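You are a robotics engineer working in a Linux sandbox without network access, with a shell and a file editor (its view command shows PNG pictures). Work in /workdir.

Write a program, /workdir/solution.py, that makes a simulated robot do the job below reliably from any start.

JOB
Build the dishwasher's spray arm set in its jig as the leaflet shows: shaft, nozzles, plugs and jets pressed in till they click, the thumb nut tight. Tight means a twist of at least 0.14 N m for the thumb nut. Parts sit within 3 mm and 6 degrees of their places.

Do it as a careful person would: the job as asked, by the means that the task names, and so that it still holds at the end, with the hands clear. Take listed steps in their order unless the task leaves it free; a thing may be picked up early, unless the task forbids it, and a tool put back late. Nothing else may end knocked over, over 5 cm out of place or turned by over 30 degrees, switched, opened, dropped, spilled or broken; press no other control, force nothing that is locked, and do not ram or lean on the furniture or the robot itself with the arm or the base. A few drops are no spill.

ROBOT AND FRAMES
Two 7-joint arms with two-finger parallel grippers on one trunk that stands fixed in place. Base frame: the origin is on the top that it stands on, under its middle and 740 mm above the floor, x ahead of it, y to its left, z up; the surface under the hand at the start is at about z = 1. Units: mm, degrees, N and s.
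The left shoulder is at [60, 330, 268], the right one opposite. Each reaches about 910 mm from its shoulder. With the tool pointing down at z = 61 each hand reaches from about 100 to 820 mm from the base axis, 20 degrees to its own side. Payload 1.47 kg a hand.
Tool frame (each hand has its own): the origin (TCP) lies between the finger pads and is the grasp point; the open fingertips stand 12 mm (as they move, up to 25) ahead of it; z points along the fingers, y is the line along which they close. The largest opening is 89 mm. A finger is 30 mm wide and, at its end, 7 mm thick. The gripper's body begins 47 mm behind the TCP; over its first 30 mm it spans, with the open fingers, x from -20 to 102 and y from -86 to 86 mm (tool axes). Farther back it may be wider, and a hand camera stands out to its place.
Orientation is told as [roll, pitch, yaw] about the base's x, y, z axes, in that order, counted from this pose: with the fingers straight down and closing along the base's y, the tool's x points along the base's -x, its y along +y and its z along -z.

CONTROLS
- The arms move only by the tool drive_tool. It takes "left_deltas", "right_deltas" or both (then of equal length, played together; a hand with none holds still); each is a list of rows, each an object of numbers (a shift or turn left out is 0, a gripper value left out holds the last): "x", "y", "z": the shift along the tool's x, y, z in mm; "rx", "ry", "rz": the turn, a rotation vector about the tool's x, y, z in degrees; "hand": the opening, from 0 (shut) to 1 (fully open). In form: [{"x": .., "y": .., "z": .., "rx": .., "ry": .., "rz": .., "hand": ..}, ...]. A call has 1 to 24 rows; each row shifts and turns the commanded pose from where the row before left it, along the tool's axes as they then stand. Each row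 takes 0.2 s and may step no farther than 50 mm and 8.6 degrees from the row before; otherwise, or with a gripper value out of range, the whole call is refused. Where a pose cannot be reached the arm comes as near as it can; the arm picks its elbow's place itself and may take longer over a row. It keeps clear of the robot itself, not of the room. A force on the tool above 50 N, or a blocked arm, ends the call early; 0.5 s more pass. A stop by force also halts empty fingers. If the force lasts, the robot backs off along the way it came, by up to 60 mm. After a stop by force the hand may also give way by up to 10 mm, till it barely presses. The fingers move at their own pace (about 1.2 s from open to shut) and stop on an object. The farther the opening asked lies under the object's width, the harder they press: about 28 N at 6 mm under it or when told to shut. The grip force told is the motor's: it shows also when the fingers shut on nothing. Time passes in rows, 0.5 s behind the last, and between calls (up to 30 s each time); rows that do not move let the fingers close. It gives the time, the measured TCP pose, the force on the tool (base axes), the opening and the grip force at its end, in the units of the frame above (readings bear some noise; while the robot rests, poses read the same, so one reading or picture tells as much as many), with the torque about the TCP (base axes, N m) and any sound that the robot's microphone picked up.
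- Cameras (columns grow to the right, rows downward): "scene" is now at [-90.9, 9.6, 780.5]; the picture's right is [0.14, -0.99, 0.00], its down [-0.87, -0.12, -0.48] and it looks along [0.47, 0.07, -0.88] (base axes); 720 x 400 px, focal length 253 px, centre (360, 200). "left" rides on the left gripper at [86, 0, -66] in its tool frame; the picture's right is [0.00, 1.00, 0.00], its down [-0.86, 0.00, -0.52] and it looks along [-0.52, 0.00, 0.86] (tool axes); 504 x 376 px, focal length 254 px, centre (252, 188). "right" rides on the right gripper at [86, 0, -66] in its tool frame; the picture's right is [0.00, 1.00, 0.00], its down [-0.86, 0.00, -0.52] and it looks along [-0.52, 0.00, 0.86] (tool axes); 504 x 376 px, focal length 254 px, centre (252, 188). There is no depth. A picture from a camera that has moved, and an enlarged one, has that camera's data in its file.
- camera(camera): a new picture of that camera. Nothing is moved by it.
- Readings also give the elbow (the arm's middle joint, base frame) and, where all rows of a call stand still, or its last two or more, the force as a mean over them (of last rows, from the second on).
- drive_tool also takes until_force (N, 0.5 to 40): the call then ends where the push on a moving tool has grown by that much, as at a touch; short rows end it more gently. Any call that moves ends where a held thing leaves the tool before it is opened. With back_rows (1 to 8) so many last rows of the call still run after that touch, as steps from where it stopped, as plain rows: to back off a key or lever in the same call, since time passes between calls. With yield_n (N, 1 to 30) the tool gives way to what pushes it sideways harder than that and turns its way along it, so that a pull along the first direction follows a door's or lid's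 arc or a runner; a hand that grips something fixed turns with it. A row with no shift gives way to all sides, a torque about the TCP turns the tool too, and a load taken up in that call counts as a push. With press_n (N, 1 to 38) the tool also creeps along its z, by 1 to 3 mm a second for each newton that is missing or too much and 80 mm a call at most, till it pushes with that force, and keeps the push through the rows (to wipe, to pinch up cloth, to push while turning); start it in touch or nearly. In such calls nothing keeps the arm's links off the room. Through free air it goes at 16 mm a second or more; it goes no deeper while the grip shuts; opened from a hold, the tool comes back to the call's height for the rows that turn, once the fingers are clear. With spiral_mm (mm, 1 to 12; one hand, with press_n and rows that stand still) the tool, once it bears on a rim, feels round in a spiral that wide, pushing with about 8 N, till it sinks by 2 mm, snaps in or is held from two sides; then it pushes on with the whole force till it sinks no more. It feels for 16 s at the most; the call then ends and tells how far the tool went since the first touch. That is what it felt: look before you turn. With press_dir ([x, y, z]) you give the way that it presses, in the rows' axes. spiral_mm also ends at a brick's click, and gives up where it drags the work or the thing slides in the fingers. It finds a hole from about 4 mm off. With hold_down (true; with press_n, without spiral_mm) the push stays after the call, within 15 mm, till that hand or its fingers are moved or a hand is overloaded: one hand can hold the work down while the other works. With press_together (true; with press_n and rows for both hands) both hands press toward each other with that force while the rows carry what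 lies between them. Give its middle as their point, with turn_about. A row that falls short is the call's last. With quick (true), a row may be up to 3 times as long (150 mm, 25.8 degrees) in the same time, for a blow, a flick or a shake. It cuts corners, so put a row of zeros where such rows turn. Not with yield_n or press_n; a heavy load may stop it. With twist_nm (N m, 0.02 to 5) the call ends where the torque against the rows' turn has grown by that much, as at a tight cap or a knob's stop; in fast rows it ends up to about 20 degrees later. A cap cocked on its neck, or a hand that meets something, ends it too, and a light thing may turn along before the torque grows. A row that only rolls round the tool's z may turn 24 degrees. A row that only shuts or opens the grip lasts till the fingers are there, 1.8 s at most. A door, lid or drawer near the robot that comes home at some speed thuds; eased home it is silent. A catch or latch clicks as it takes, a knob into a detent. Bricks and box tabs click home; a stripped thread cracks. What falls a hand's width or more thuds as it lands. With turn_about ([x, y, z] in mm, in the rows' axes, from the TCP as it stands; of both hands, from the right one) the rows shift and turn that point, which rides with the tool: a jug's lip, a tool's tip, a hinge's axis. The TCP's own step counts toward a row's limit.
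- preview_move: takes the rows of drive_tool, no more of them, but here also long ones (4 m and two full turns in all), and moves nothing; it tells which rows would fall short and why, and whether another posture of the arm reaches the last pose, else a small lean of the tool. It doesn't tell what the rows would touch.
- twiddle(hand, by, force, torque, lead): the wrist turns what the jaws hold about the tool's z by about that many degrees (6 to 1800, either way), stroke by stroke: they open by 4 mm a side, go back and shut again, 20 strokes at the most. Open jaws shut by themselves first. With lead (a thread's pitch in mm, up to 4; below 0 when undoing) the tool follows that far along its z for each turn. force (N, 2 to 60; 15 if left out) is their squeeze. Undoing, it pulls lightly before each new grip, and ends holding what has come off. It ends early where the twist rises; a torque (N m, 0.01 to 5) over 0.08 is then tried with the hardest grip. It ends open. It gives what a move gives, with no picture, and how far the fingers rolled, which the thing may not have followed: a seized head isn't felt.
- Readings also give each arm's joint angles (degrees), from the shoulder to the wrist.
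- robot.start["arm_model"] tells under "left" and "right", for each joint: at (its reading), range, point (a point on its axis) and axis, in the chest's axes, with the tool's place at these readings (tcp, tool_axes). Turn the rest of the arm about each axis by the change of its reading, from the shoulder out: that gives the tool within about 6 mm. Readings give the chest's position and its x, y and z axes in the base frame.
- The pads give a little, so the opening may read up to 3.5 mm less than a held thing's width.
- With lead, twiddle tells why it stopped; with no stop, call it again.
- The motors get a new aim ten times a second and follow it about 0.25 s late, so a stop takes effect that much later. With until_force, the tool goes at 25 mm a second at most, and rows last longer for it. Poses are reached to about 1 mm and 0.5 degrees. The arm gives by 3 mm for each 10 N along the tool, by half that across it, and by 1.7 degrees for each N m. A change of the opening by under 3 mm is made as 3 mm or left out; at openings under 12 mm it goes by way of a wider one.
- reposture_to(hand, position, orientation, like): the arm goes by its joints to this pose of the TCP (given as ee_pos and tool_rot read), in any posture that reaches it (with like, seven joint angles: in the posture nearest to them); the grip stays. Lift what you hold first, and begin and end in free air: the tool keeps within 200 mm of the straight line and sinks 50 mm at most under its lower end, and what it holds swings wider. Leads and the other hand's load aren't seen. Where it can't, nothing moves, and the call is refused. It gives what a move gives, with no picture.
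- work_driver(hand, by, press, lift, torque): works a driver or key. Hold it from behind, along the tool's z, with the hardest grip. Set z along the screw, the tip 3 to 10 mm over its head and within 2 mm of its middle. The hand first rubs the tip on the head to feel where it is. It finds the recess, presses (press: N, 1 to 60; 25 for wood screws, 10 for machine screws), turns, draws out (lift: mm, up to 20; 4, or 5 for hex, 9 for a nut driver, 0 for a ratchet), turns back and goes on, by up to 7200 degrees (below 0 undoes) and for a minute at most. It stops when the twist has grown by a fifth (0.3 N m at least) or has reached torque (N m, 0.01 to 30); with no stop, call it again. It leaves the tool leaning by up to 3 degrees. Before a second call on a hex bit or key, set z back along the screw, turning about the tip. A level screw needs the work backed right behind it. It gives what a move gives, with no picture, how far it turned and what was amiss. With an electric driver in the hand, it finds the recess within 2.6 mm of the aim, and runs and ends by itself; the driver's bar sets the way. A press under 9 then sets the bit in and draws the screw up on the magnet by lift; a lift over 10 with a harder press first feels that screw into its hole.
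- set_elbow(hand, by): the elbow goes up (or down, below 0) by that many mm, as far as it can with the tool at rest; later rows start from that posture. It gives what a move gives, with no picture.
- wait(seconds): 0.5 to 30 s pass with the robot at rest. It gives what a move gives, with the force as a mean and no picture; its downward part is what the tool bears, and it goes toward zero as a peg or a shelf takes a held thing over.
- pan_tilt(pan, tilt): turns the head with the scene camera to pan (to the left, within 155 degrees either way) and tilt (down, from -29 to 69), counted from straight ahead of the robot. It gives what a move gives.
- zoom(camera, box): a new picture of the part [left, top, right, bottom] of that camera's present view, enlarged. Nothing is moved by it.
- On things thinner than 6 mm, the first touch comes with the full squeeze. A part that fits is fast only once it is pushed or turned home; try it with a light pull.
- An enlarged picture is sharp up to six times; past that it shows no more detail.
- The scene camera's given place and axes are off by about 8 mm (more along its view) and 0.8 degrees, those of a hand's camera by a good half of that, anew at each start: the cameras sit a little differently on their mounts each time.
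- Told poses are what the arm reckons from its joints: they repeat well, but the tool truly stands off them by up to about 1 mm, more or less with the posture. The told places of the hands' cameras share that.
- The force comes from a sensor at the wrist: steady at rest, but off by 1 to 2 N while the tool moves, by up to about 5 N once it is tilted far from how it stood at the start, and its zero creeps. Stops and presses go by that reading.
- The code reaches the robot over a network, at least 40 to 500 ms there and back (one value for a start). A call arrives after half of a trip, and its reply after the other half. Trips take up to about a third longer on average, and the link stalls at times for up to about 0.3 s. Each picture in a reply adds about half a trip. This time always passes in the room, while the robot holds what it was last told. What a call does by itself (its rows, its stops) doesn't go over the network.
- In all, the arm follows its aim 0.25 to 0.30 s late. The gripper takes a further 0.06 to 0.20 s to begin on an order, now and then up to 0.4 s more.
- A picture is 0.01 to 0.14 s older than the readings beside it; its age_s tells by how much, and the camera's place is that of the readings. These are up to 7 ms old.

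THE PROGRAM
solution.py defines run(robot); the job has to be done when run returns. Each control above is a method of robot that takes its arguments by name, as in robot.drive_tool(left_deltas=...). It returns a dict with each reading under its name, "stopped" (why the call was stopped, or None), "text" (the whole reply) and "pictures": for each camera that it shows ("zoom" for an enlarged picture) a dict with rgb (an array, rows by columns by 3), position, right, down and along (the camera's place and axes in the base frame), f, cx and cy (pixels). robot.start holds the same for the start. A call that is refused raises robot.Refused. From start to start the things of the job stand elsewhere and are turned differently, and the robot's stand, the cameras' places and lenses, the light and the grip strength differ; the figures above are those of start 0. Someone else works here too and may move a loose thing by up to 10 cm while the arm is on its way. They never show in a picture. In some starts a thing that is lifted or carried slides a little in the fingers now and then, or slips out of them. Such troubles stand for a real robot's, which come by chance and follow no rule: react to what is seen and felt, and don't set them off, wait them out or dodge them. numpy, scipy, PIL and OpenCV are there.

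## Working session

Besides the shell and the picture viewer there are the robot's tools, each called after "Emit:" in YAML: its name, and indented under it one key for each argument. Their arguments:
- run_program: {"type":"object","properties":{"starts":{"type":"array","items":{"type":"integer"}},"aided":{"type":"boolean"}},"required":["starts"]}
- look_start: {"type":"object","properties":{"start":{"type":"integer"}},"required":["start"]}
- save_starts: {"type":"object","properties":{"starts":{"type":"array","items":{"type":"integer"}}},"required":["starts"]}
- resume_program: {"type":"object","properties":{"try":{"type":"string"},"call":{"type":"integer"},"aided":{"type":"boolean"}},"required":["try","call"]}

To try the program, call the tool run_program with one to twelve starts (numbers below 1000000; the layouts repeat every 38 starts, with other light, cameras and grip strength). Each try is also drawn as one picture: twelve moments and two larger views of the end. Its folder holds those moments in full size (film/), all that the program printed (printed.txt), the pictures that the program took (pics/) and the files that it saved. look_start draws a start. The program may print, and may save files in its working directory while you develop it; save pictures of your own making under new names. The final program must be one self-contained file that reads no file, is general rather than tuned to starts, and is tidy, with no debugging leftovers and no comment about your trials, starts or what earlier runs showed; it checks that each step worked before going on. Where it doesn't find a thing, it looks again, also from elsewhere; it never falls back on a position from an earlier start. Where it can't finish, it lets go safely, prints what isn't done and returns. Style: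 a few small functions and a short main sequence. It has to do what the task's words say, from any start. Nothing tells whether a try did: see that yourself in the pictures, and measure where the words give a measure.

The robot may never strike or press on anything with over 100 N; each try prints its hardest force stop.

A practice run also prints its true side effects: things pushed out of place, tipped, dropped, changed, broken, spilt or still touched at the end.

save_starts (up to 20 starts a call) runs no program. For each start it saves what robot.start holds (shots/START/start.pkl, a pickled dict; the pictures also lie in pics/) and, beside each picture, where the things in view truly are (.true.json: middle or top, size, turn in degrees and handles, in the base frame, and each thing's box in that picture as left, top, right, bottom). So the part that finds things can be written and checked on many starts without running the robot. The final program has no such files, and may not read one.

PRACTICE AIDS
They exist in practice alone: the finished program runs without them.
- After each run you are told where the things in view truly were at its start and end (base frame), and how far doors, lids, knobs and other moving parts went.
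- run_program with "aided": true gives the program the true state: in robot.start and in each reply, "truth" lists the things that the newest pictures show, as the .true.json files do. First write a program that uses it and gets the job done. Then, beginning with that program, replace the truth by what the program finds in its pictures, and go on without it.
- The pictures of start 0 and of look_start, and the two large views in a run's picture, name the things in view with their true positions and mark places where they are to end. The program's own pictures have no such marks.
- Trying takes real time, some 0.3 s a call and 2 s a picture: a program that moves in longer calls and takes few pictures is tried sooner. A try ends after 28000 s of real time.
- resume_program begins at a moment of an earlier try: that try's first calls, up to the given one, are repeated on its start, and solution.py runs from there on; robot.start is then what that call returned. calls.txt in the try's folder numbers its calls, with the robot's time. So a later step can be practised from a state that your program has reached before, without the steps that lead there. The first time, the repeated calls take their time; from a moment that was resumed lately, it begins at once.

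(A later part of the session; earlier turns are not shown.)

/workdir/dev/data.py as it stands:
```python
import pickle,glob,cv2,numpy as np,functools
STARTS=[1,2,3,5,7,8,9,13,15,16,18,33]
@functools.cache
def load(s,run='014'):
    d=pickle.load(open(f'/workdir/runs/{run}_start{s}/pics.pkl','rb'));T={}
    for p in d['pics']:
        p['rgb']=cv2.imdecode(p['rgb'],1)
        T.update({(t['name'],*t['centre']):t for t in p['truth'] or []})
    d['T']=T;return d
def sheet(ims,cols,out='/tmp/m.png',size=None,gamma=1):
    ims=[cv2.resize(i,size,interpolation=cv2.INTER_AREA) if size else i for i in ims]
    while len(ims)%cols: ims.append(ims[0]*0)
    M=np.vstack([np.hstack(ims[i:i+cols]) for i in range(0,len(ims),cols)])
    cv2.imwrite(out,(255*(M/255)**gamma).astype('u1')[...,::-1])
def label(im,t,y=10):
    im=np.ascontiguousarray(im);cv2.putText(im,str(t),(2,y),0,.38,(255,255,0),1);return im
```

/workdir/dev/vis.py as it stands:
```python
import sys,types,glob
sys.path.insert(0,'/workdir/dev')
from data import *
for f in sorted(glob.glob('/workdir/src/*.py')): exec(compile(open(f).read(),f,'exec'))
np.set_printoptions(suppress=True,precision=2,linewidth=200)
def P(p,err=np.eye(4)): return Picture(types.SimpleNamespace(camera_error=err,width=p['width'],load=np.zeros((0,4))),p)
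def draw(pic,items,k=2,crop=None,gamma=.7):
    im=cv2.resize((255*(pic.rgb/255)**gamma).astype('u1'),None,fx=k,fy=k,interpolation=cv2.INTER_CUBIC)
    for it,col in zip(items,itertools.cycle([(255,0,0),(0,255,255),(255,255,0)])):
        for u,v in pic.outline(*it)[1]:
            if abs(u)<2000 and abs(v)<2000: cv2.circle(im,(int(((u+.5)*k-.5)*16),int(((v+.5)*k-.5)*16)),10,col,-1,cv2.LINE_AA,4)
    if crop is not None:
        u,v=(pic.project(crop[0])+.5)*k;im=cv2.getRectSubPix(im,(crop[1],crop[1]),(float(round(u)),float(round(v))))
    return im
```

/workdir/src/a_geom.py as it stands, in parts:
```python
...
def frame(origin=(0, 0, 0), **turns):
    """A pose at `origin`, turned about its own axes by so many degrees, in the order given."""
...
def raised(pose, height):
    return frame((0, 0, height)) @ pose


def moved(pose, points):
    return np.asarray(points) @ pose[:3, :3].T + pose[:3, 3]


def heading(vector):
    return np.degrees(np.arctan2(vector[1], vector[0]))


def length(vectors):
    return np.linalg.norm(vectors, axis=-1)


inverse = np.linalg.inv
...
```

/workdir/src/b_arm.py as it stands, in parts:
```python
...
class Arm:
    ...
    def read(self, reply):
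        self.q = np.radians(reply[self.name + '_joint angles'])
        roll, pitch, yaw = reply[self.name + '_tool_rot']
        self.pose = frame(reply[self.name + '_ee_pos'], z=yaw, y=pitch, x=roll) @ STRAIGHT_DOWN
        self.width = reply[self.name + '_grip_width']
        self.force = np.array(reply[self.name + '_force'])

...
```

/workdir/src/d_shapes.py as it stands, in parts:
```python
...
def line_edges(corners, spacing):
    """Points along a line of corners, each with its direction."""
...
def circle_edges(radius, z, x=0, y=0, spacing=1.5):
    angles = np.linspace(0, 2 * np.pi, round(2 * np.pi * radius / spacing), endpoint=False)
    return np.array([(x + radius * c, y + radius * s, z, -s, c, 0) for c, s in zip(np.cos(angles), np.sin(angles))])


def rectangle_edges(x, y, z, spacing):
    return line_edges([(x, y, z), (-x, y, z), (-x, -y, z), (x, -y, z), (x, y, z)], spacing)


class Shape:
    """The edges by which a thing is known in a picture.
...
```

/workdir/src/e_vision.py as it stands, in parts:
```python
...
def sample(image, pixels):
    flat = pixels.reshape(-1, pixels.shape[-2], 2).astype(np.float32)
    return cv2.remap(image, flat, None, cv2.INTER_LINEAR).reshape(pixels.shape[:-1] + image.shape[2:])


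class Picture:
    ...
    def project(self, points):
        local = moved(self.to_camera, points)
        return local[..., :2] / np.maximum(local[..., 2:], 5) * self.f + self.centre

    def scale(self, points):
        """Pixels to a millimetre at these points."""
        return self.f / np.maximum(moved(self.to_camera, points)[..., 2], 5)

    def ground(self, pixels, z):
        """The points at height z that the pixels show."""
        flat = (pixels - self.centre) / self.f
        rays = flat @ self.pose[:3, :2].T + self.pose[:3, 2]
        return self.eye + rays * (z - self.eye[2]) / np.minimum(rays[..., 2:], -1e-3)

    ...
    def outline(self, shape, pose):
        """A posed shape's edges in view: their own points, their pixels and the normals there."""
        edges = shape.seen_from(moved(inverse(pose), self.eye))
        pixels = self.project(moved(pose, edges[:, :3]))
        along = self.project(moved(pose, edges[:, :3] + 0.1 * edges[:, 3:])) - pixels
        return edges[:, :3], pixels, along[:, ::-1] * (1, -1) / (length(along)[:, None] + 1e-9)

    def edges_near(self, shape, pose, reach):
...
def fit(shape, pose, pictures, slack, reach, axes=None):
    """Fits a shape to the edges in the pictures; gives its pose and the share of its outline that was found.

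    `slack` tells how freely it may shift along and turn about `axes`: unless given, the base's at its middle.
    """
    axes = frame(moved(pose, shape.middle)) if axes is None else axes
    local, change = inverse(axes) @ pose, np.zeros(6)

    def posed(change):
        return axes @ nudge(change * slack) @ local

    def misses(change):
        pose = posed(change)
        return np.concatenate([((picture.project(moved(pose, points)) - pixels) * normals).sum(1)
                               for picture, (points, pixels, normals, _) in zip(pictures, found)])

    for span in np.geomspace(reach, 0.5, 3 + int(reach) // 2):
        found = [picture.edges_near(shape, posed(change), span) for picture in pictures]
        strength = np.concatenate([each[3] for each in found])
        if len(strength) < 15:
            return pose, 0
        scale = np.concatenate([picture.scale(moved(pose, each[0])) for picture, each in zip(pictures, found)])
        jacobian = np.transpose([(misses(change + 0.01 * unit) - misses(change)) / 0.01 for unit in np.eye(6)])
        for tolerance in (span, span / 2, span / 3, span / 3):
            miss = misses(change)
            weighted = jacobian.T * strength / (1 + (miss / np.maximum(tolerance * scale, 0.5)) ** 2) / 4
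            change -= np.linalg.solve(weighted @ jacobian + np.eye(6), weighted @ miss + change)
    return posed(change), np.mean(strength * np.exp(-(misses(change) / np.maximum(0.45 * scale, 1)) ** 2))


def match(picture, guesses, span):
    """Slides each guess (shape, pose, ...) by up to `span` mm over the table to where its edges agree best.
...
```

View /tmp/m.png

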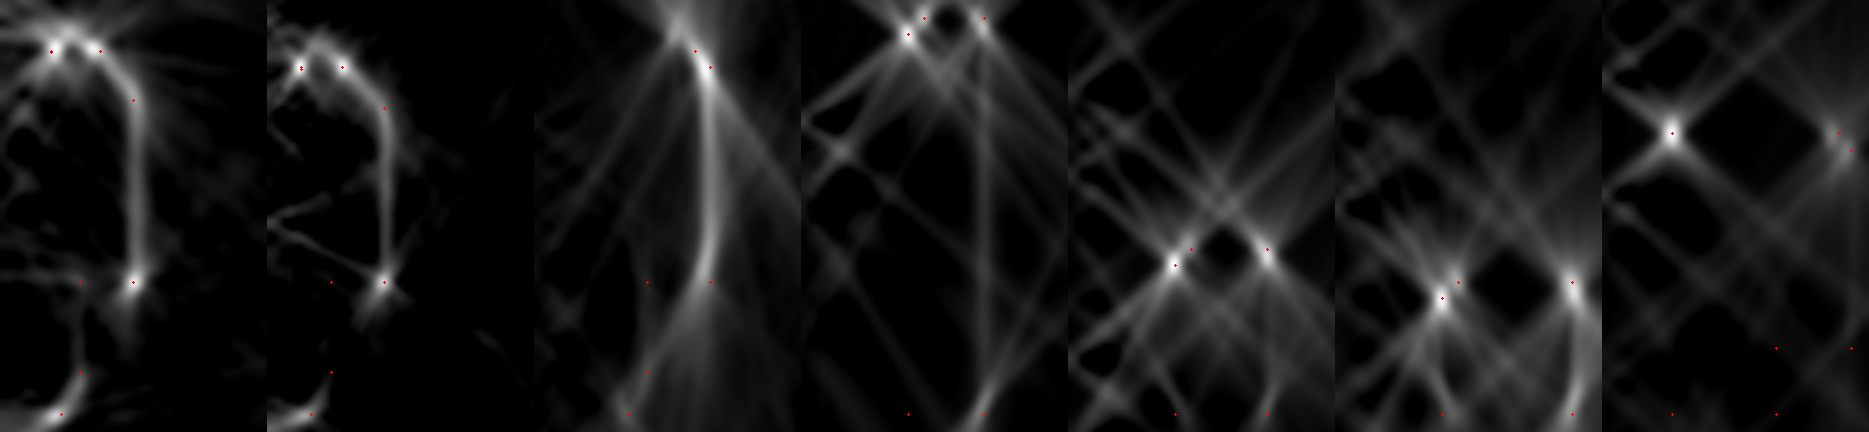

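```bash
cd /workdir && cat >> src/d_shapes.py <<'E'
def bar_shape(border, holes, height):
    """A flat thing along its y axis, known by its top: a quarter of its border and its holes (x, y, radius)."""
    mirrors = list(itertools.product((1, -1), repeat=2))
    edges = [line_edges([(a * x, b * y, height) for x, y in border], 4) for a, b in mirrors]
    edges += [circle_edges(r, height, x, y, 2) for x, y, r in {(a * x, b * y, r) for x, y, r in holes for a, b in mirrors}]
    return Shape(edges)


def jig_shape():
    edges = [rectangle_edges(38, 220, 14, 6), rectangle_edges(24, 24, 26, 2), rectangle_edges(15.5, 15.5, 26, 2)]
    edges += [circle_edges(5, 14.5, x, y, 2) for x in (-28, 28) for y in (-100, 100)]
    return Shape(edges, boxes=JIG_BOXES, middle=14)


def shaft_shape():
    edges = [rectangle_edges(15, 15, z, 1.5) for z in (0, 20)]
    edges += [line_edges([(x, y, 0), (x, y, 20)], 1.5) for x in (-15, 15) for y in (-15, 15)]
    return Shape(edges, [(6, 20), (6, 107), (4, 107), (4, 123)], boxes=[((-15, -15, 0), (15, 15, 20))], middle=15)


@dataclass(eq=False)
class Kind:
    """A kind of thing: it is `width` wide between the fingers, whose tips go down to `grip` over its foot."""
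    name: str
    shape: Shape
    width: float = 0
    grip: float = 0
    colour: str = 'any'


JIG_BOXES = [((-40, -222, 0), (40, 222, 14)), ((-24, -24, 14), (24, 24, 26)),
             ((-24, 168, 14), (24, 180, 63)), ((-24, -180, 14), (24, -168, 63)),
             ((-17.5, 204, 14), (17.5, 216, 107)), ((-17.5, -216, 14), (17.5, -204, 107))]
JIG = Kind('jig', jig_shape())
LEAFLET = Kind('leaflet', Shape([line_edges([(100, -210, 214), (0, -210, 0), (0, 210, 0), (100, 210, 214)], 6)], middle=0))
NOZZLE_HOLDER = Kind('nozzle holder', bar_shape([(45, 0), (45, 85), (40, 90), (0, 90)], [(20, 22.5, 5), (20, 67.5, 5)], 16))
JET_HOLDER = Kind('jet holder', bar_shape([(20, 0), (20, 85), (15, 90), (0, 90)], [(0, 22.5, 4), (0, 67.5, 4)], 16))
WASH_ARM = Kind('wash arm', bar_shape([(25, 0), (25, 22), (14.7, 183), (9, 190), (0, 190)],
                                      [(0, 0, 6.5), (0, 46, 5), (0, 86, 5), (0, 126, 5), (0, 168, 7)], 20), 50, 6)
RINSE_ARM = Kind('rinse arm', bar_shape([(14.5, 0), (14.5, 20), (8.5, 214), (5, 220), (0, 220)],
                                        [(0, 0, 6.5), (0, 76, 4), (0, 166, 4)], 16), 29, 4)
SHAFT = Kind('shaft', shaft_shape(), 12, 80)
RING = Kind('seal ring', Shape((), [(14.3, 0.4), (14.3, 7.6)], [(6.4, 1), (6.4, 7), (7.4, 8)]), 28, 2.5, 'red')
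BUSH = Kind('bush', Shape((), [(12, 0.4), (12, 9.6)], [(6.4, 1), (6.4, 9), (7.4, 10)]), 24, 3, 'white')
SLEEVE = Kind('sleeve', Shape((), [(11, 0.4), (11, 23.6)], [(6.4, 1), (6.4, 23), (7.4, 24)]), 22, 9, 'black')
NUT = Kind('thumb nut', Shape((), [(10.5, 0), (10.5, 4), (14.9, 4), (14.9, 16), (14, 17)], [(4.2, 0), (4.2, 17)]), 30, 6)
PLUG = Kind('plug', Shape((), [(5.2, 0), (6.7, 1.6), (6.7, 8), (10.3, 8), (10.3, 21), (9.4, 22)]), 20.7, 10, 'black')
NOZZLE = Kind('nozzle', Shape((), [(3.2, 0), (4.7, 1.6), (4.7, 8), (8, 8), (8, 19.4), (5.6, 22)], [(3.1, 22)]), 16, 10, 'blue')
JET = Kind('jet', Shape((), [(2.2, 0), (3.7, 1.6), (3.7, 8), (7, 8), (7, 18.4), (4.6, 21)], [(1.9, 21)]), 14, 10, 'brass')


E
cat > /tmp/t7.py <<'E'
import sys,time;sys.path.insert(0,'dev')
from vis import *
C=pickle.load(open('dev/cal.pkl','rb'));acc={};OUT={}
def seek(kind,pics,at,span,yaws):
    best=[]
    for pic in pics:
        if sample(pic.clear,pic.project(moved(at,[(0,0,10),(0,60,10),(0,-60,10)]))).max()>.5:
            best+=match(pic,[(kind.shape,at@frame(z=y)) for y in yaws],span)[:1]
    best.sort(key=lambda r:-r[0])
    return max((fit(kind.shape,g[2],pics,(5,5,0,0,0,3),4)+(g[0],) for g in best[:3]),key=lambda r:r[1])
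for s in STARTS:
    d=load(s);t0=time.time();pics=[P(p,C[s,p['cam']]) for p in d['pics'][:7]]
    J,sc,ag=seek(JIG,pics[:1],frame((350,d['jig'][1,3]+40,0)),250,np.arange(-12,12.1,1));o=f'{s} jig {J[:2,3].round()} {sc:.2f} {ag:.2f}'
    J,sc=fit(JIG.shape,J,pics,(5,5,0,0,0,3),4);R={JIG:J}
    for k,xy,span,Y in((WASH_ARM,(-130,0),160,np.arange(-30,31,1)),(RINSE_ARM,(110,0),100,np.arange(-20,21,1)),(NOZZLE_HOLDER,(10,320),70,np.arange(-40,41,2)),(JET_HOLDER,(10,-390),60,np.arange(-40,41,2)),(LEAFLET,(180,0),45,np.arange(-6,7,1))):
        T,sc,ag=seek(k,pics,J@frame((*xy,2*(k is not LEAFLET))),span,Y);R[k]=T
        t=[t for t in d['T'].values() if t['name']==k.name]
        o+=f' | {k.name[:4]} {sc:.2f} {ag:.2f} {(T[:2,3]-t[0]["centre"][:2]).round().astype(int) if t else ""}'
    print(o,round(time.time()-t0));OUT[s]={k.name:T for k,T in R.items()}
    for k,T in R.items():
        if k is LEAFLET: continue
        for pic in pics:
            T1,sc=fit(k.shape,T,[pic],(5,5,0,0,0,3),3)
            if sc<.5: continue
            y,x=np.meshgrid(np.arange(-240,240,.25),np.arange(-48,48,.25) if k in(JIG,NOZZLE_HOLDER) else np.arange(-28,28,.25))
            px=pic.project(moved(T1,np.stack([x,y,0*x+(14 if k is JIG else k.shape.height)],-1)));w=sample(pic.clear,px)
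            acc[k]=acc.get(k,0)+np.dstack([np.sqrt(sample(pic.slopes,px)[...,2])*w,w])
pickle.dump(OUT,open('dev/plates.pkl','wb'))
ims=[]
for k,a in acc.items():
    a=a[...,0]/(a[...,1]+.1);im=np.dstack([np.clip(a/np.percentile(a,99.7),0,1)*255]*3).astype('u1')
    for e in k.shape.edges: cv2.circle(im,(round((e[1]+240)*4),round(e[0]*4+len(im)/2)),1,(255,0,0),-1)
    ims.append(im[:len(im)//2+35])
sheet(ims,1)
E
python /tmp/t7.py
```

```text
1 jig [369. 232.] 0.82 0.80 | wash 0.64 0.43 [0 1] | rins 0.59 0.82 [0 1] | nozz 0.22 0.21  | jet  0.10 0.14 [28 51] | leaf 0.54 0.63  11
2 jig [368. 330.] 0.78 0.70 | wash 0.61 0.87 [-1 -1] | rins 0.73 0.79 [-1 -3] | nozz 0.22 0.25 [-58 -30] | jet  0.20 0.13 [-31 -54] | leaf 0.57 0.73  12
3 jig [370. -72.] 0.78 0.75 | wash 0.44 0.54 [2 0] | rins 0.71 0.71 [ 0 -2] | nozz 0.22 0.22  | jet  0.11 0.12  | leaf 0.52 0.59  12
5 jig [368.  33.] 0.78 0.78 | wash 0.46 0.81 [-1  2] | rins 0.55 0.84 [ 0 -3] | nozz 0.18 0.25 [46 42] | jet  0.13 0.12 [-29  57] | leaf 0.43 0.59 [-102  -12] 11
7 jig [367. -72.] 0.77 0.77 | wash 0.35 0.86 [-2 -1] | rins 0.42 0.49 [3 1] | nozz 0.15 0.22  | jet  0.10 0.12  | leaf 0.52 0.42  11
8 jig [369.  27.] 0.76 0.75 | wash 0.42 0.59 [1 1] | rins 0.60 0.53 [ 2 -1] | nozz 0.16 0.24  | jet  0.10 0.11 [-58  59] | leaf 0.59 0.70  11
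9 jig [271.  29.] 0.74 0.72 | wash 0.55 0.68 [ 2 -1] | rins 0.67 0.80 [ 0 -1] | nozz 0.20 0.28  | jet  0.17 0.12  | leaf 0.43 0.48  11
13 jig [317.  30.] 0.76 0.75 | wash 0.68 0.69 [-2  0] | rins 0.68 0.66 [-2  0] | nozz 0.18 0.25  | jet  0.25 0.19  | leaf 0.80 0.51  10
15 jig [370.  79.] 0.72 0.72 | wash 0.48 0.79 [0 0] | rins 0.51 0.59 [-2  0] | nozz 0.18 0.22 [-39 -50] | jet  0.14 0.20 [39 63] | leaf 0.50 0.52 [-93  -2] 11
16 jig [371. -68.] 0.78 0.75 | wash 0.50 0.79 [-1  0] | rins 0.54 0.51 [-1  0] | nozz 0.15 0.23  | jet  0.11 0.22  | leaf 0.47 0.45 [-97  -2] 12
18 jig [366. 182.] 0.75 0.73 | wash 0.37 0.87 [-2  1] | rins 0.39 0.67 [-4  1] | nozz 0.21 0.23 [-45  45] | jet  0.14 0.15 [-41 -58] | leaf 0.41 0.56 [-100    5] 13
33 jig [369. 327.] 0.76 0.69 | wash 0.43 0.78 [-1  1] | rins 0.69 0.53 [-2 -1] | nozz 0.19 0.21 [-46  46] | jet  0.21 0.12 [-33 -56] | leaf 0.55 0.73  11
```

View /tmp/m.png

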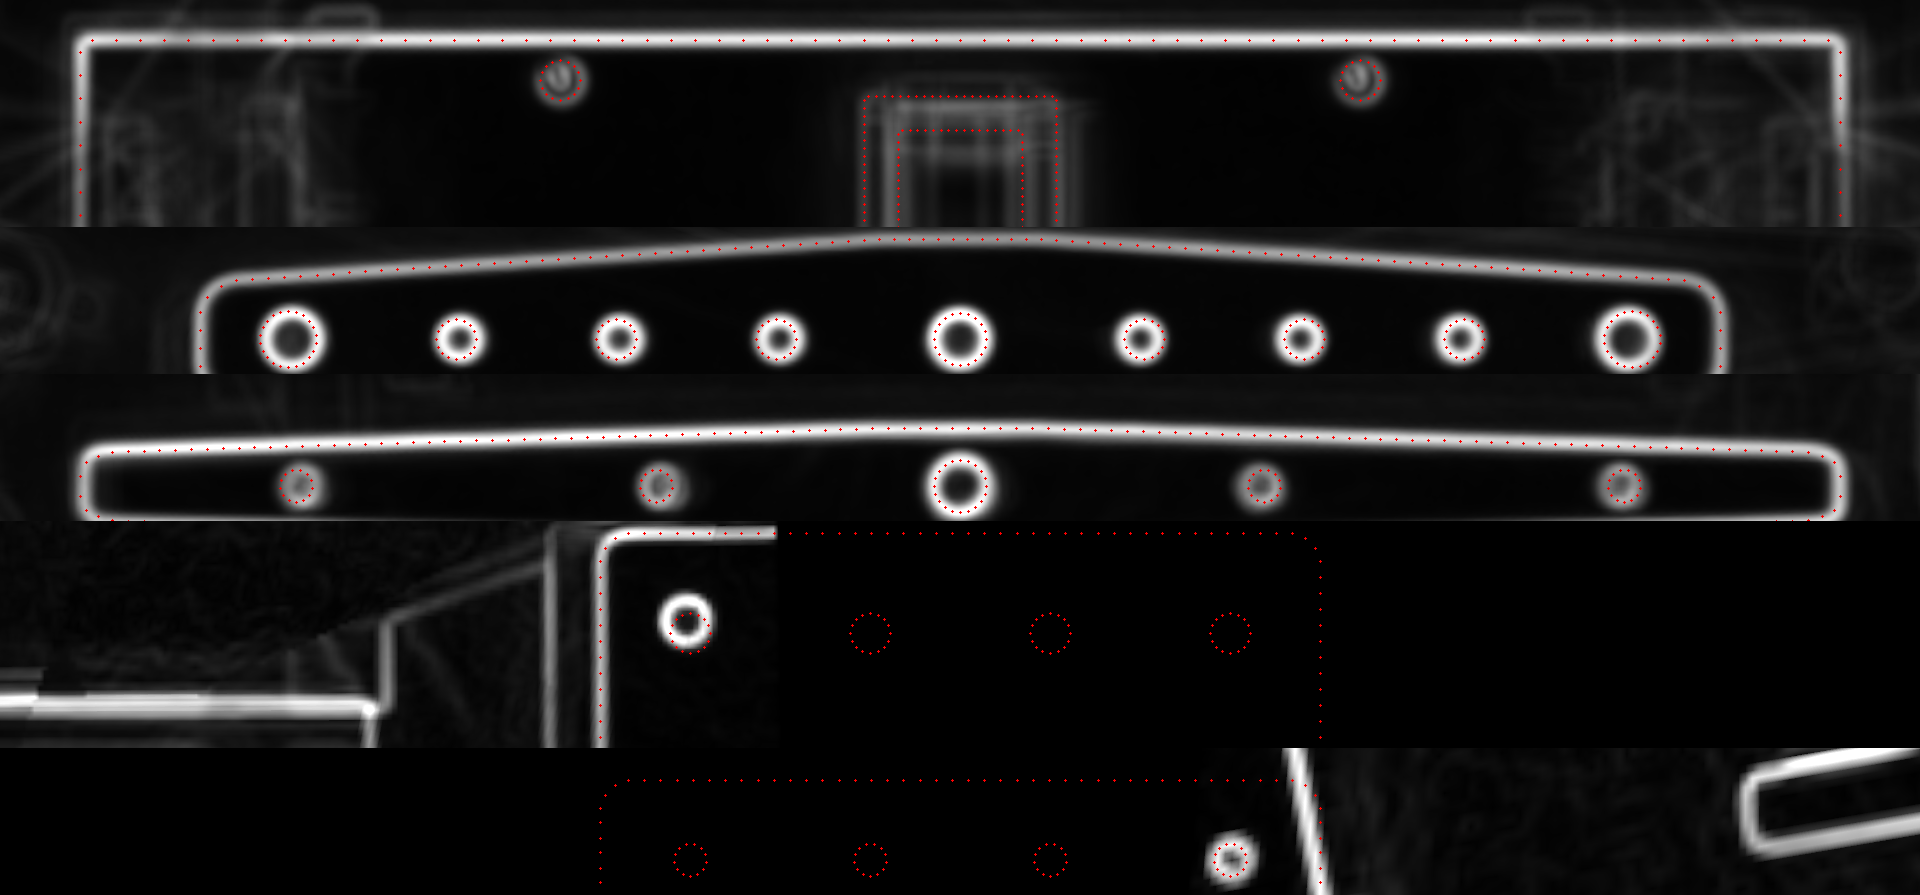

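```bash
cd /workdir && python - <<'E'
s=open('/workdir/src/d_shapes.py').read()
s=s.replace("(0, 46, 5), (0, 86, 5), (0, 126, 5), (0, 168, 7)","(0, 45, 5), (0, 85, 5), (0, 125, 5), (0, 167, 7)").replace("(0, 76, 4), (0, 166, 4)","(0, 75, 4), (0, 165, 4)")
s=s.replace("[(20, 22.5, 5), (20, 67.5, 5)]","[(22.5, 22.5, 5), (22.5, 67.5, 5)]")
s=s.replace("""    colour: str = 'any'
""","""    colour: str = 'any'
    rests: tuple = (0,)
""")
s=s.replace("28, 2.5, 'red')","28, 2.5, 'red', (0, 90))").replace("24, 3, 'white')","24, 3, 'white', (0, 90))").replace("22, 9, 'black')","22, 9, 'black', (0, 90))")
s=s.replace("30, 6)\n","30, 6, 'any', (0, 90, 180))\n").replace("20.7, 10, 'black')","20.7, 10, 'black', (0, 60, 90, 180))").replace("16, 10, 'blue')","16, 10, 'blue', (0, 65, 90, 129, 180))").replace("14, 10, 'brass')","14, 10, 'brass', (0, 65, 90, 129, 180))").replace("12, 80)","12, 80, 'any', (0, 96))")
s=s.rstrip('\n')+"\nSMALL_PARTS = (SHAFT, RING, BUSH, SLEEVE, NUT, PLUG, NOZZLE, JET)\n\n\n"
open('/workdir/src/d_shapes.py','w').write(s)
E
cat >> src/e_vision.py <<'E'
def coloured(rgb, colour):
    """Which pixels may be of this colour, in any light."""
    r, g, b = np.moveaxis(rgb, -1, 0) + 6
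    green = (g > 1.2 * r) & (g > b)
    return {'any': r > 0, 'green': green,
            'blue': (b > 1.35 * r) & (b > 1.15 * g),
            'brass': (r > 1.5 * b) & (g > 1.3 * b) & (r > 0.95 * g),
            'red': (r > 1.5 * g) & (r > 1.5 * b) & (g < 1.3 * b),
            'black': (r + g + b < 240) & (np.ptp(rgb, axis=-1) < 16),
            'white': (r + g + b > 200) & (np.ptp(rgb, axis=-1) < 0.3 * g)}[colour]


def colour_share(picture, kind, pose):
    """How much of a posed part has the colour of its kind."""
    pixels = picture.outline(kind.shape, pose)[1]
    return coloured(sample(picture.rgb, 0.8 * pixels + 0.2 * pixels.mean(0)), kind.colour).mean()


def floor_at(picture, point):
    """Height of what a thing at this point stands on: the green mat or the bare table."""
    around = sample(picture.rgb, picture.project(circle_edges(18, 0, *point[:2])[:, :3]))
    return 2 * float(coloured(around, 'green').mean() > 0.35)


def resting(kind, foot):
    """The poses in which a part can come to rest over a point."""
    radius, z = (kind.shape.side - kind.shape.middle[1:]).T
    if kind is SHAFT:
        radius, z = np.array([15, 15]), np.array([-15, 5])
    for tilt in kind.rests:
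        height = max(radius * np.sin(np.radians(tilt)) - z * np.cos(np.radians(tilt)))
        turns = range(0, 360, 12) if tilt % 180 else [0]
        for turn in range(0, 360 if tilt else 90, 5) if kind is SHAFT else turns:
            yield raised(frame(foot, z=turn, y=tilt), height) @ frame(np.negative(kind.shape.middle))


def identify(picture, foot, kinds=SMALL_PARTS, span=14):
    """The part that a close picture shows within `span` mm of a point: its support, kind and pose."""
    near = sample(picture.rgb, picture.project(foot + (0, 0, 10) + np.mgrid[-span:span, -span:span, :1].T[0]))
    results = [(0, None, None)]
    for kind in kinds:
        if coloured(near, kind.colour).sum() < 30:
            continue
        guesses = match(picture, [(kind.shape, pose) for pose in resting(kind, foot)], span)
        plumb = [guess for guess in guesses[3:] if abs(guess[2][2, 2]) > 0.999]
        for agreement, shape, pose in guesses[:3] + plumb[:2]:
            if agreement > 0.12 and colour_share(picture, kind, pose) > 0.35:
                pose, support = fit(shape, pose, [picture], (3, 3, 0, 1, 1, 8), 1.5)
                results.append((support, kind, pose))
    return max(results, key=lambda result: result[0])


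E
cat > /tmp/t8.py <<'E'
import sys,time;sys.path.insert(0,'dev')
from vis import *
from multiprocessing import Pool
cv2.setNumThreads(1)
C=pickle.load(open('dev/cal.pkl','rb'))
N={'wash nozzle':NOZZLE,'rinse jet':JET,'flush plug':PLUG,'spacer sleeve':SLEEVE,'thumb nut':NUT,'bearing bush':BUSH,'seal ring':RING,'arm shaft':SHAFT}
def one(s):
    d=load(s);out=[]
    for p in d['pics']:
        if len(p['tag'])==3:
            t=d['T'][p['tag'][1]];pic=P(p,C[s,p['cam']]);c=np.array([*t['centre'][:2],0.]);c[2]=floor_at(pic,c)
            sc,k,T=identify(pic,c+(3,-3,0));tilt=np.degrees(np.arccos(T[2,2])) if k else -1
            ok=k is N[t['name']] and abs(tilt-t['tilt'])<12
            im=label(label(cv2.resize(draw(pic,[(k.shape,T)] if k else [],2,(c+(0,0,10),420)),(190,190),interpolation=cv2.INTER_AREA),f"{s} {p['tag'][0]} {t['name'][-6:]} {t['tilt']}"),f"{k and k.name} {tilt:.0f} {sc:.2f}",185)
            out.append((t['name'],p['tag'][0],ok,sc,im,abs(tilt-t['tilt']),abs(c[2]-t['foot_top_z'][0])>1))
    load.cache_clear();return out
t0=time.time();R=sum(Pool(2).map(one,STARTS),[]);print(2*(time.time()-t0)/len(R),'floor wrong',sum(r[6] for r in R),len(R))
for n in N:
    for v in('obl','hov'):
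        r=[x for x in R if x[:2]==(n,v)];print(n,v,len(r),'bad',sum(not x[2] for x in r),np.percentile([x[3] for x in r if x[2]],[0,10,50]),np.percentile([x[5] for x in r if x[2]],[50,100]))
sheet([r[4] for r in R if not r[2]][:30],10)
E
OMP_NUM_THREADS=1 python /tmp/t8.py
```

```text
1.4586526089404002 floor wrong 46 415
wash nozzle obl 73 bad 0 [0.52 0.63 0.71] [0.17 0.54]
wash nozzle hov 71 bad 1 [0.59 0.67 0.75] [0.24 0.91]
rinse jet obl 44 bad 0 [0.45 0.62 0.66] [0.16 0.43]
rinse jet hov 42 bad 0 [0.48 0.63 0.72] [0.22 0.62]
flush plug obl 25 bad 3 [0.43 0.46 0.49] [0.62 1.34]
flush plug hov 25 bad 1 [0.48 0.56 0.6 ] [0.38 1.22]
spacer sleeve obl 12 bad 1 [0.45 0.74 0.82] [0.28 0.53]
spacer sleeve hov 12 bad 0 [0.73 0.76 0.82] [0.38 0.61]
thumb nut obl 10 bad 1 [0.62 0.62 0.67] [0.46 1.14]
thumb nut hov 10 bad 0 [0.53 0.54 0.64] [0.93 1.41]
bearing bush obl 24 bad 0 [0.6  0.8  0.86] [0.3  6.79]
bearing bush hov 21 bad 1 [0.63 0.77 0.87] [0.3  6.52]
seal ring obl 12 bad 0 [0.65 0.77 0.86] [0.53 3.59]
seal ring hov 12 bad 0 [0.68 0.81 0.85] [0.63 4.49]
arm shaft obl 12 bad 2 [0.5  0.5  0.56] [0.86 1.59]
arm shaft hov 10 bad 4 [0.58 0.62 0.67] [0.44 0.59]
```

View /tmp/m.png

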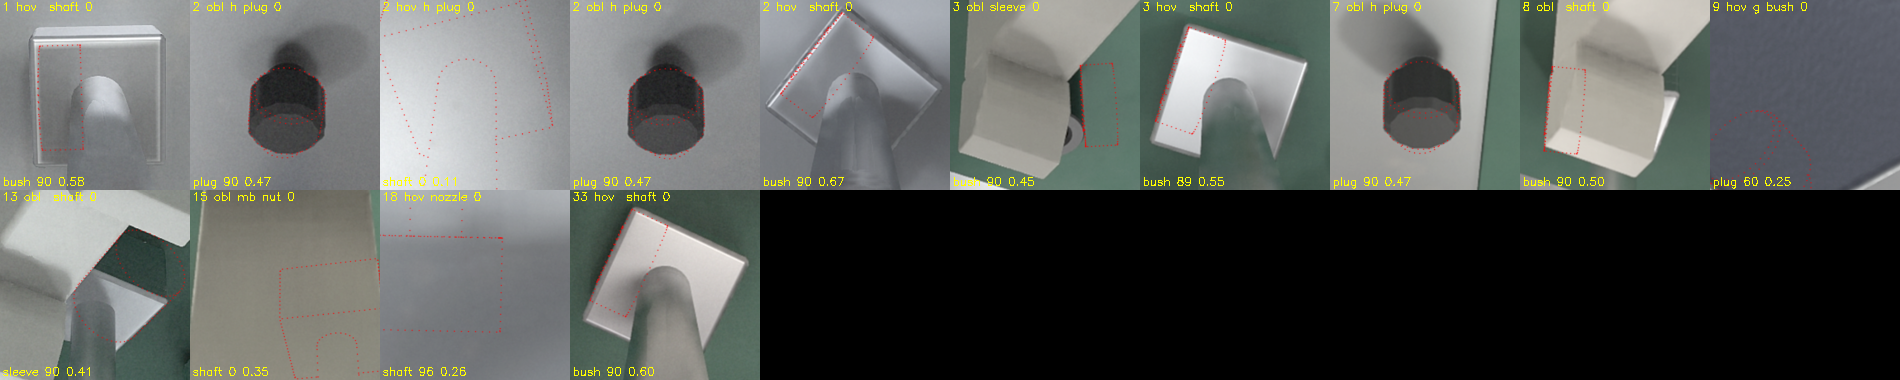

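```bash
cd /workdir && python - <<'E'
s=open('/workdir/src/e_vision.py').read()
s=s.replace("""        return edges[:, :3], pixels, along[:, ::-1] * (1, -1) / (length(along)[:, None] + 1e-9)
""","""        keep = np.unique((pixels / self.scale(moved(pose, shape.middle))).round(), axis=0, return_index=True)[1]
        return edges[keep, :3], pixels[keep], (along[:, ::-1] * (1, -1) / (length(along)[:, None] + 1e-9))[keep]
""")
a=s.index("def floor_at");b=s.index("def resting")
s=s[:a]+s[b:]
a=s.index("def identify")
s=s[:a]+'''def identify(pictures, foot, kinds, span=14):
    """The part that the last close picture shows within `span` mm of a point: its support, kind and pose.

    Earlier pictures of it help to tell which way it lies.
    """
    *earlier, picture = pictures
    near = sample(picture.rgb, picture.project(foot + (0, 0, 10) + np.mgrid[-span:span, -span:span, :1].T[0]))
    results = [(0, 0, None, None)]
    for kind in kinds:
        if coloured(near, kind.colour).sum() < 30:
            continue
        guesses = match(picture, [(kind.shape, pose) for pose in resting(kind, foot)], span)
        tried = []
        for agreement, shape, pose in guesses:
            tried.append(round(pose[2, 2], 2))
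            if (agreement > max(0.12, 0.6 * guesses[0][0]) and (len(tried) < 5 or tried.count(tried[-1]) == 1)
                    and colour_share(picture, kind, pose) > 0.35):
                pose, support = fit(shape, pose, [picture], (3, 3, 0, 1, 1, 8), 1.5)
                support *= 0.8 if abs(pose[2, 2]) < 0.9 and kind not in (NOZZLE, JET, PLUG) else 1
                total = support + sum(fit(shape, pose, [other], (1, 1, 0, 0, 0, 2), 2.5)[1] for other in earlier)
                results.append((total, support, kind, pose))
    return max(results, key=lambda result: result[0])[1:]


def blobs(picture, free):
    """Points over the table where something small stands out among the `free` pixels, the plainest first."""
    background = cv2.medianBlur(picture.rgb.astype(np.uint8), 45)
    contrast = np.minimum(length(np.log((picture.rgb + 30) / (background + 30.0))), 0.8)
    contrast = cv2.GaussianBlur(contrast * free * ~coloured(picture.rgb, 'green'), (0, 0), 3.5)
    peaks = (contrast == ndimage.maximum_filter(contrast, 11)) & (contrast > 0.14) & (free > 0)
    rows, columns = np.nonzero(peaks[6:-6, 6:-6])
    order = np.argsort(-contrast[rows + 6, columns + 6])
    return picture.ground(np.transpose([columns, rows])[order] + 6, 13)


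'''
s=s.replace("np.maximum(0.45 * scale, 1)","np.maximum(0.55 * scale, 1)")
open('/workdir/src/e_vision.py','w').write(s)
s=open('/tmp/t8.py').read()
s=s.replace("c[2]=floor_at(pic,c)","c[2]=t['foot_top_z'][0];H=[pic] if p['tag'][0]=='obl' else H+[pic]").replace("identify(pic,c+(3,-3,0))","identify(H,c+(3,-3,0),SMALL_PARTS)")
s=s.replace("sheet(","print([(r[0],r[1],round(r[3],2)) for r in R if not r[2]]);sheet(").replace("sc,k,T=identify","sc,k,T=identify").replace("ok,sc,im","ok,float(sc),im")
open('/tmp/t8.py','w').write(s)
E
cat > /tmp/t9.py <<'E'
import sys,time;sys.path.insert(0,'dev')
from vis import *
C=pickle.load(open('dev/cal.pkl','rb'));PL=pickle.load(open('dev/plates.pkl','rb'))
for s in STARTS:
    d=load(s);J=PL[s]['jig'];y,x=np.meshgrid(np.arange(-500,500),np.arange(-220,220));a=0;w=0
    for p in d['pics'][:7]:
        pic=P(p,C[s,p['cam']]);px=pic.project(J[:3,3]+np.stack([x,y,0*x+2],-1));c=sample(pic.clear,px);a=a+c*coloured(sample(pic.rgb,px),'green');w=w+c
    g=a/(w+.01)>.5;xs=x[g.mean(1)>.35,0];ys=y[0,g.mean(0)>.25];L=inverse(J)@PL[s]['leaflet']
    print(s,xs.min(),xs.max(),ys.min(),ys.max(),'yaw',round(heading(J[:3,0]),2),'leaf',L[:2,3].round(),round(heading(L[:3,0]),1))
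E
OMP_NUM_THREADS=1 python /tmp/t8.py | grep -v -e nozzle.obl -e jet.obl -e ring.obl; python /tmp/t9.py
```

```text
1.5628577841333595 floor wrong 0 415
wash nozzle hov 71 bad 1 [0.61 0.67 0.76] [0.23 0.8 ]
rinse jet hov 42 bad 0 [0.56 0.65 0.72] [0.18 0.51]
flush plug obl 25 bad 1 [0.48 0.49 0.52] [0.31 0.74]
flush plug hov 25 bad 1 [0.49 0.57 0.6 ] [0.34 1.19]
spacer sleeve obl 12 bad 1 [0.46 0.79 0.83] [0.31 0.57]
spacer sleeve hov 12 bad 0 [0.77 0.79 0.83] [0.4  0.66]
thumb nut obl 10 bad 1 [0.65 0.65 0.69] [0.44 1.12]
thumb nut hov 10 bad 0 [0.47 0.58 0.65] [0.96 1.4 ]
bearing bush obl 24 bad 0 [0.66 0.82 0.89] [0.3  6.96]
bearing bush hov 21 bad 1 [0.68 0.82 0.89] [0.24 6.71]
seal ring hov 12 bad 0 [0.66 0.82 0.87] [0.7  4.83]
arm shaft obl 12 bad 2 [0.54 0.55 0.6 ] [0.87 1.41]
arm shaft hov 10 bad 0 [0.57 0.6  0.68] [0.29 0.48]
[('flush plug', 'hov', 0.12), ('flush plug', 'obl', 0.47), ('spacer sleeve', 'obl', 0.35), ('arm shaft', 'obl', 0.37), ('bearing bush', 'hov', 0.23), ('arm shaft', 'obl', 0.32), ('thumb nut', 'obl', 0.27), ('wash nozzle', 'hov', 0.22)]
1 -156 174 -424 425 yaw -0.05 leaf [180.  -0.] -1.2
2 -156 173 -421 422 yaw 0.08 leaf [187.  33.] -0.2
3 -156 174 -423 423 yaw -0.02 leaf [182.  -1.] 0.0
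5 -156 173 -421 419 yaw 0.01 leaf [176.  -3.] 0.0
7 -155 178 -423 422 yaw -0.45 leaf [189.   2.] -1.7
8 -156 173 -422 420 yaw -0.26 leaf [182.   1.] 0.2
9 -157 173 -423 424 yaw 0.1 leaf [142.  24.] 0.2
13 -157 174 -423 422 yaw 0.01 leaf [182.   1.] -0.0
15 -154 173 -423 423 yaw -0.34 leaf [183.  -1.] -0.1
16 -154 173 -422 423 yaw 0.25 leaf [176. -11.] 0.4
18 -154 175 -422 422 yaw 0.27 leaf [181.   3.] -0.3
33 -157 173 -421 427 yaw 0.01 leaf [182.   0.] -0.1
```

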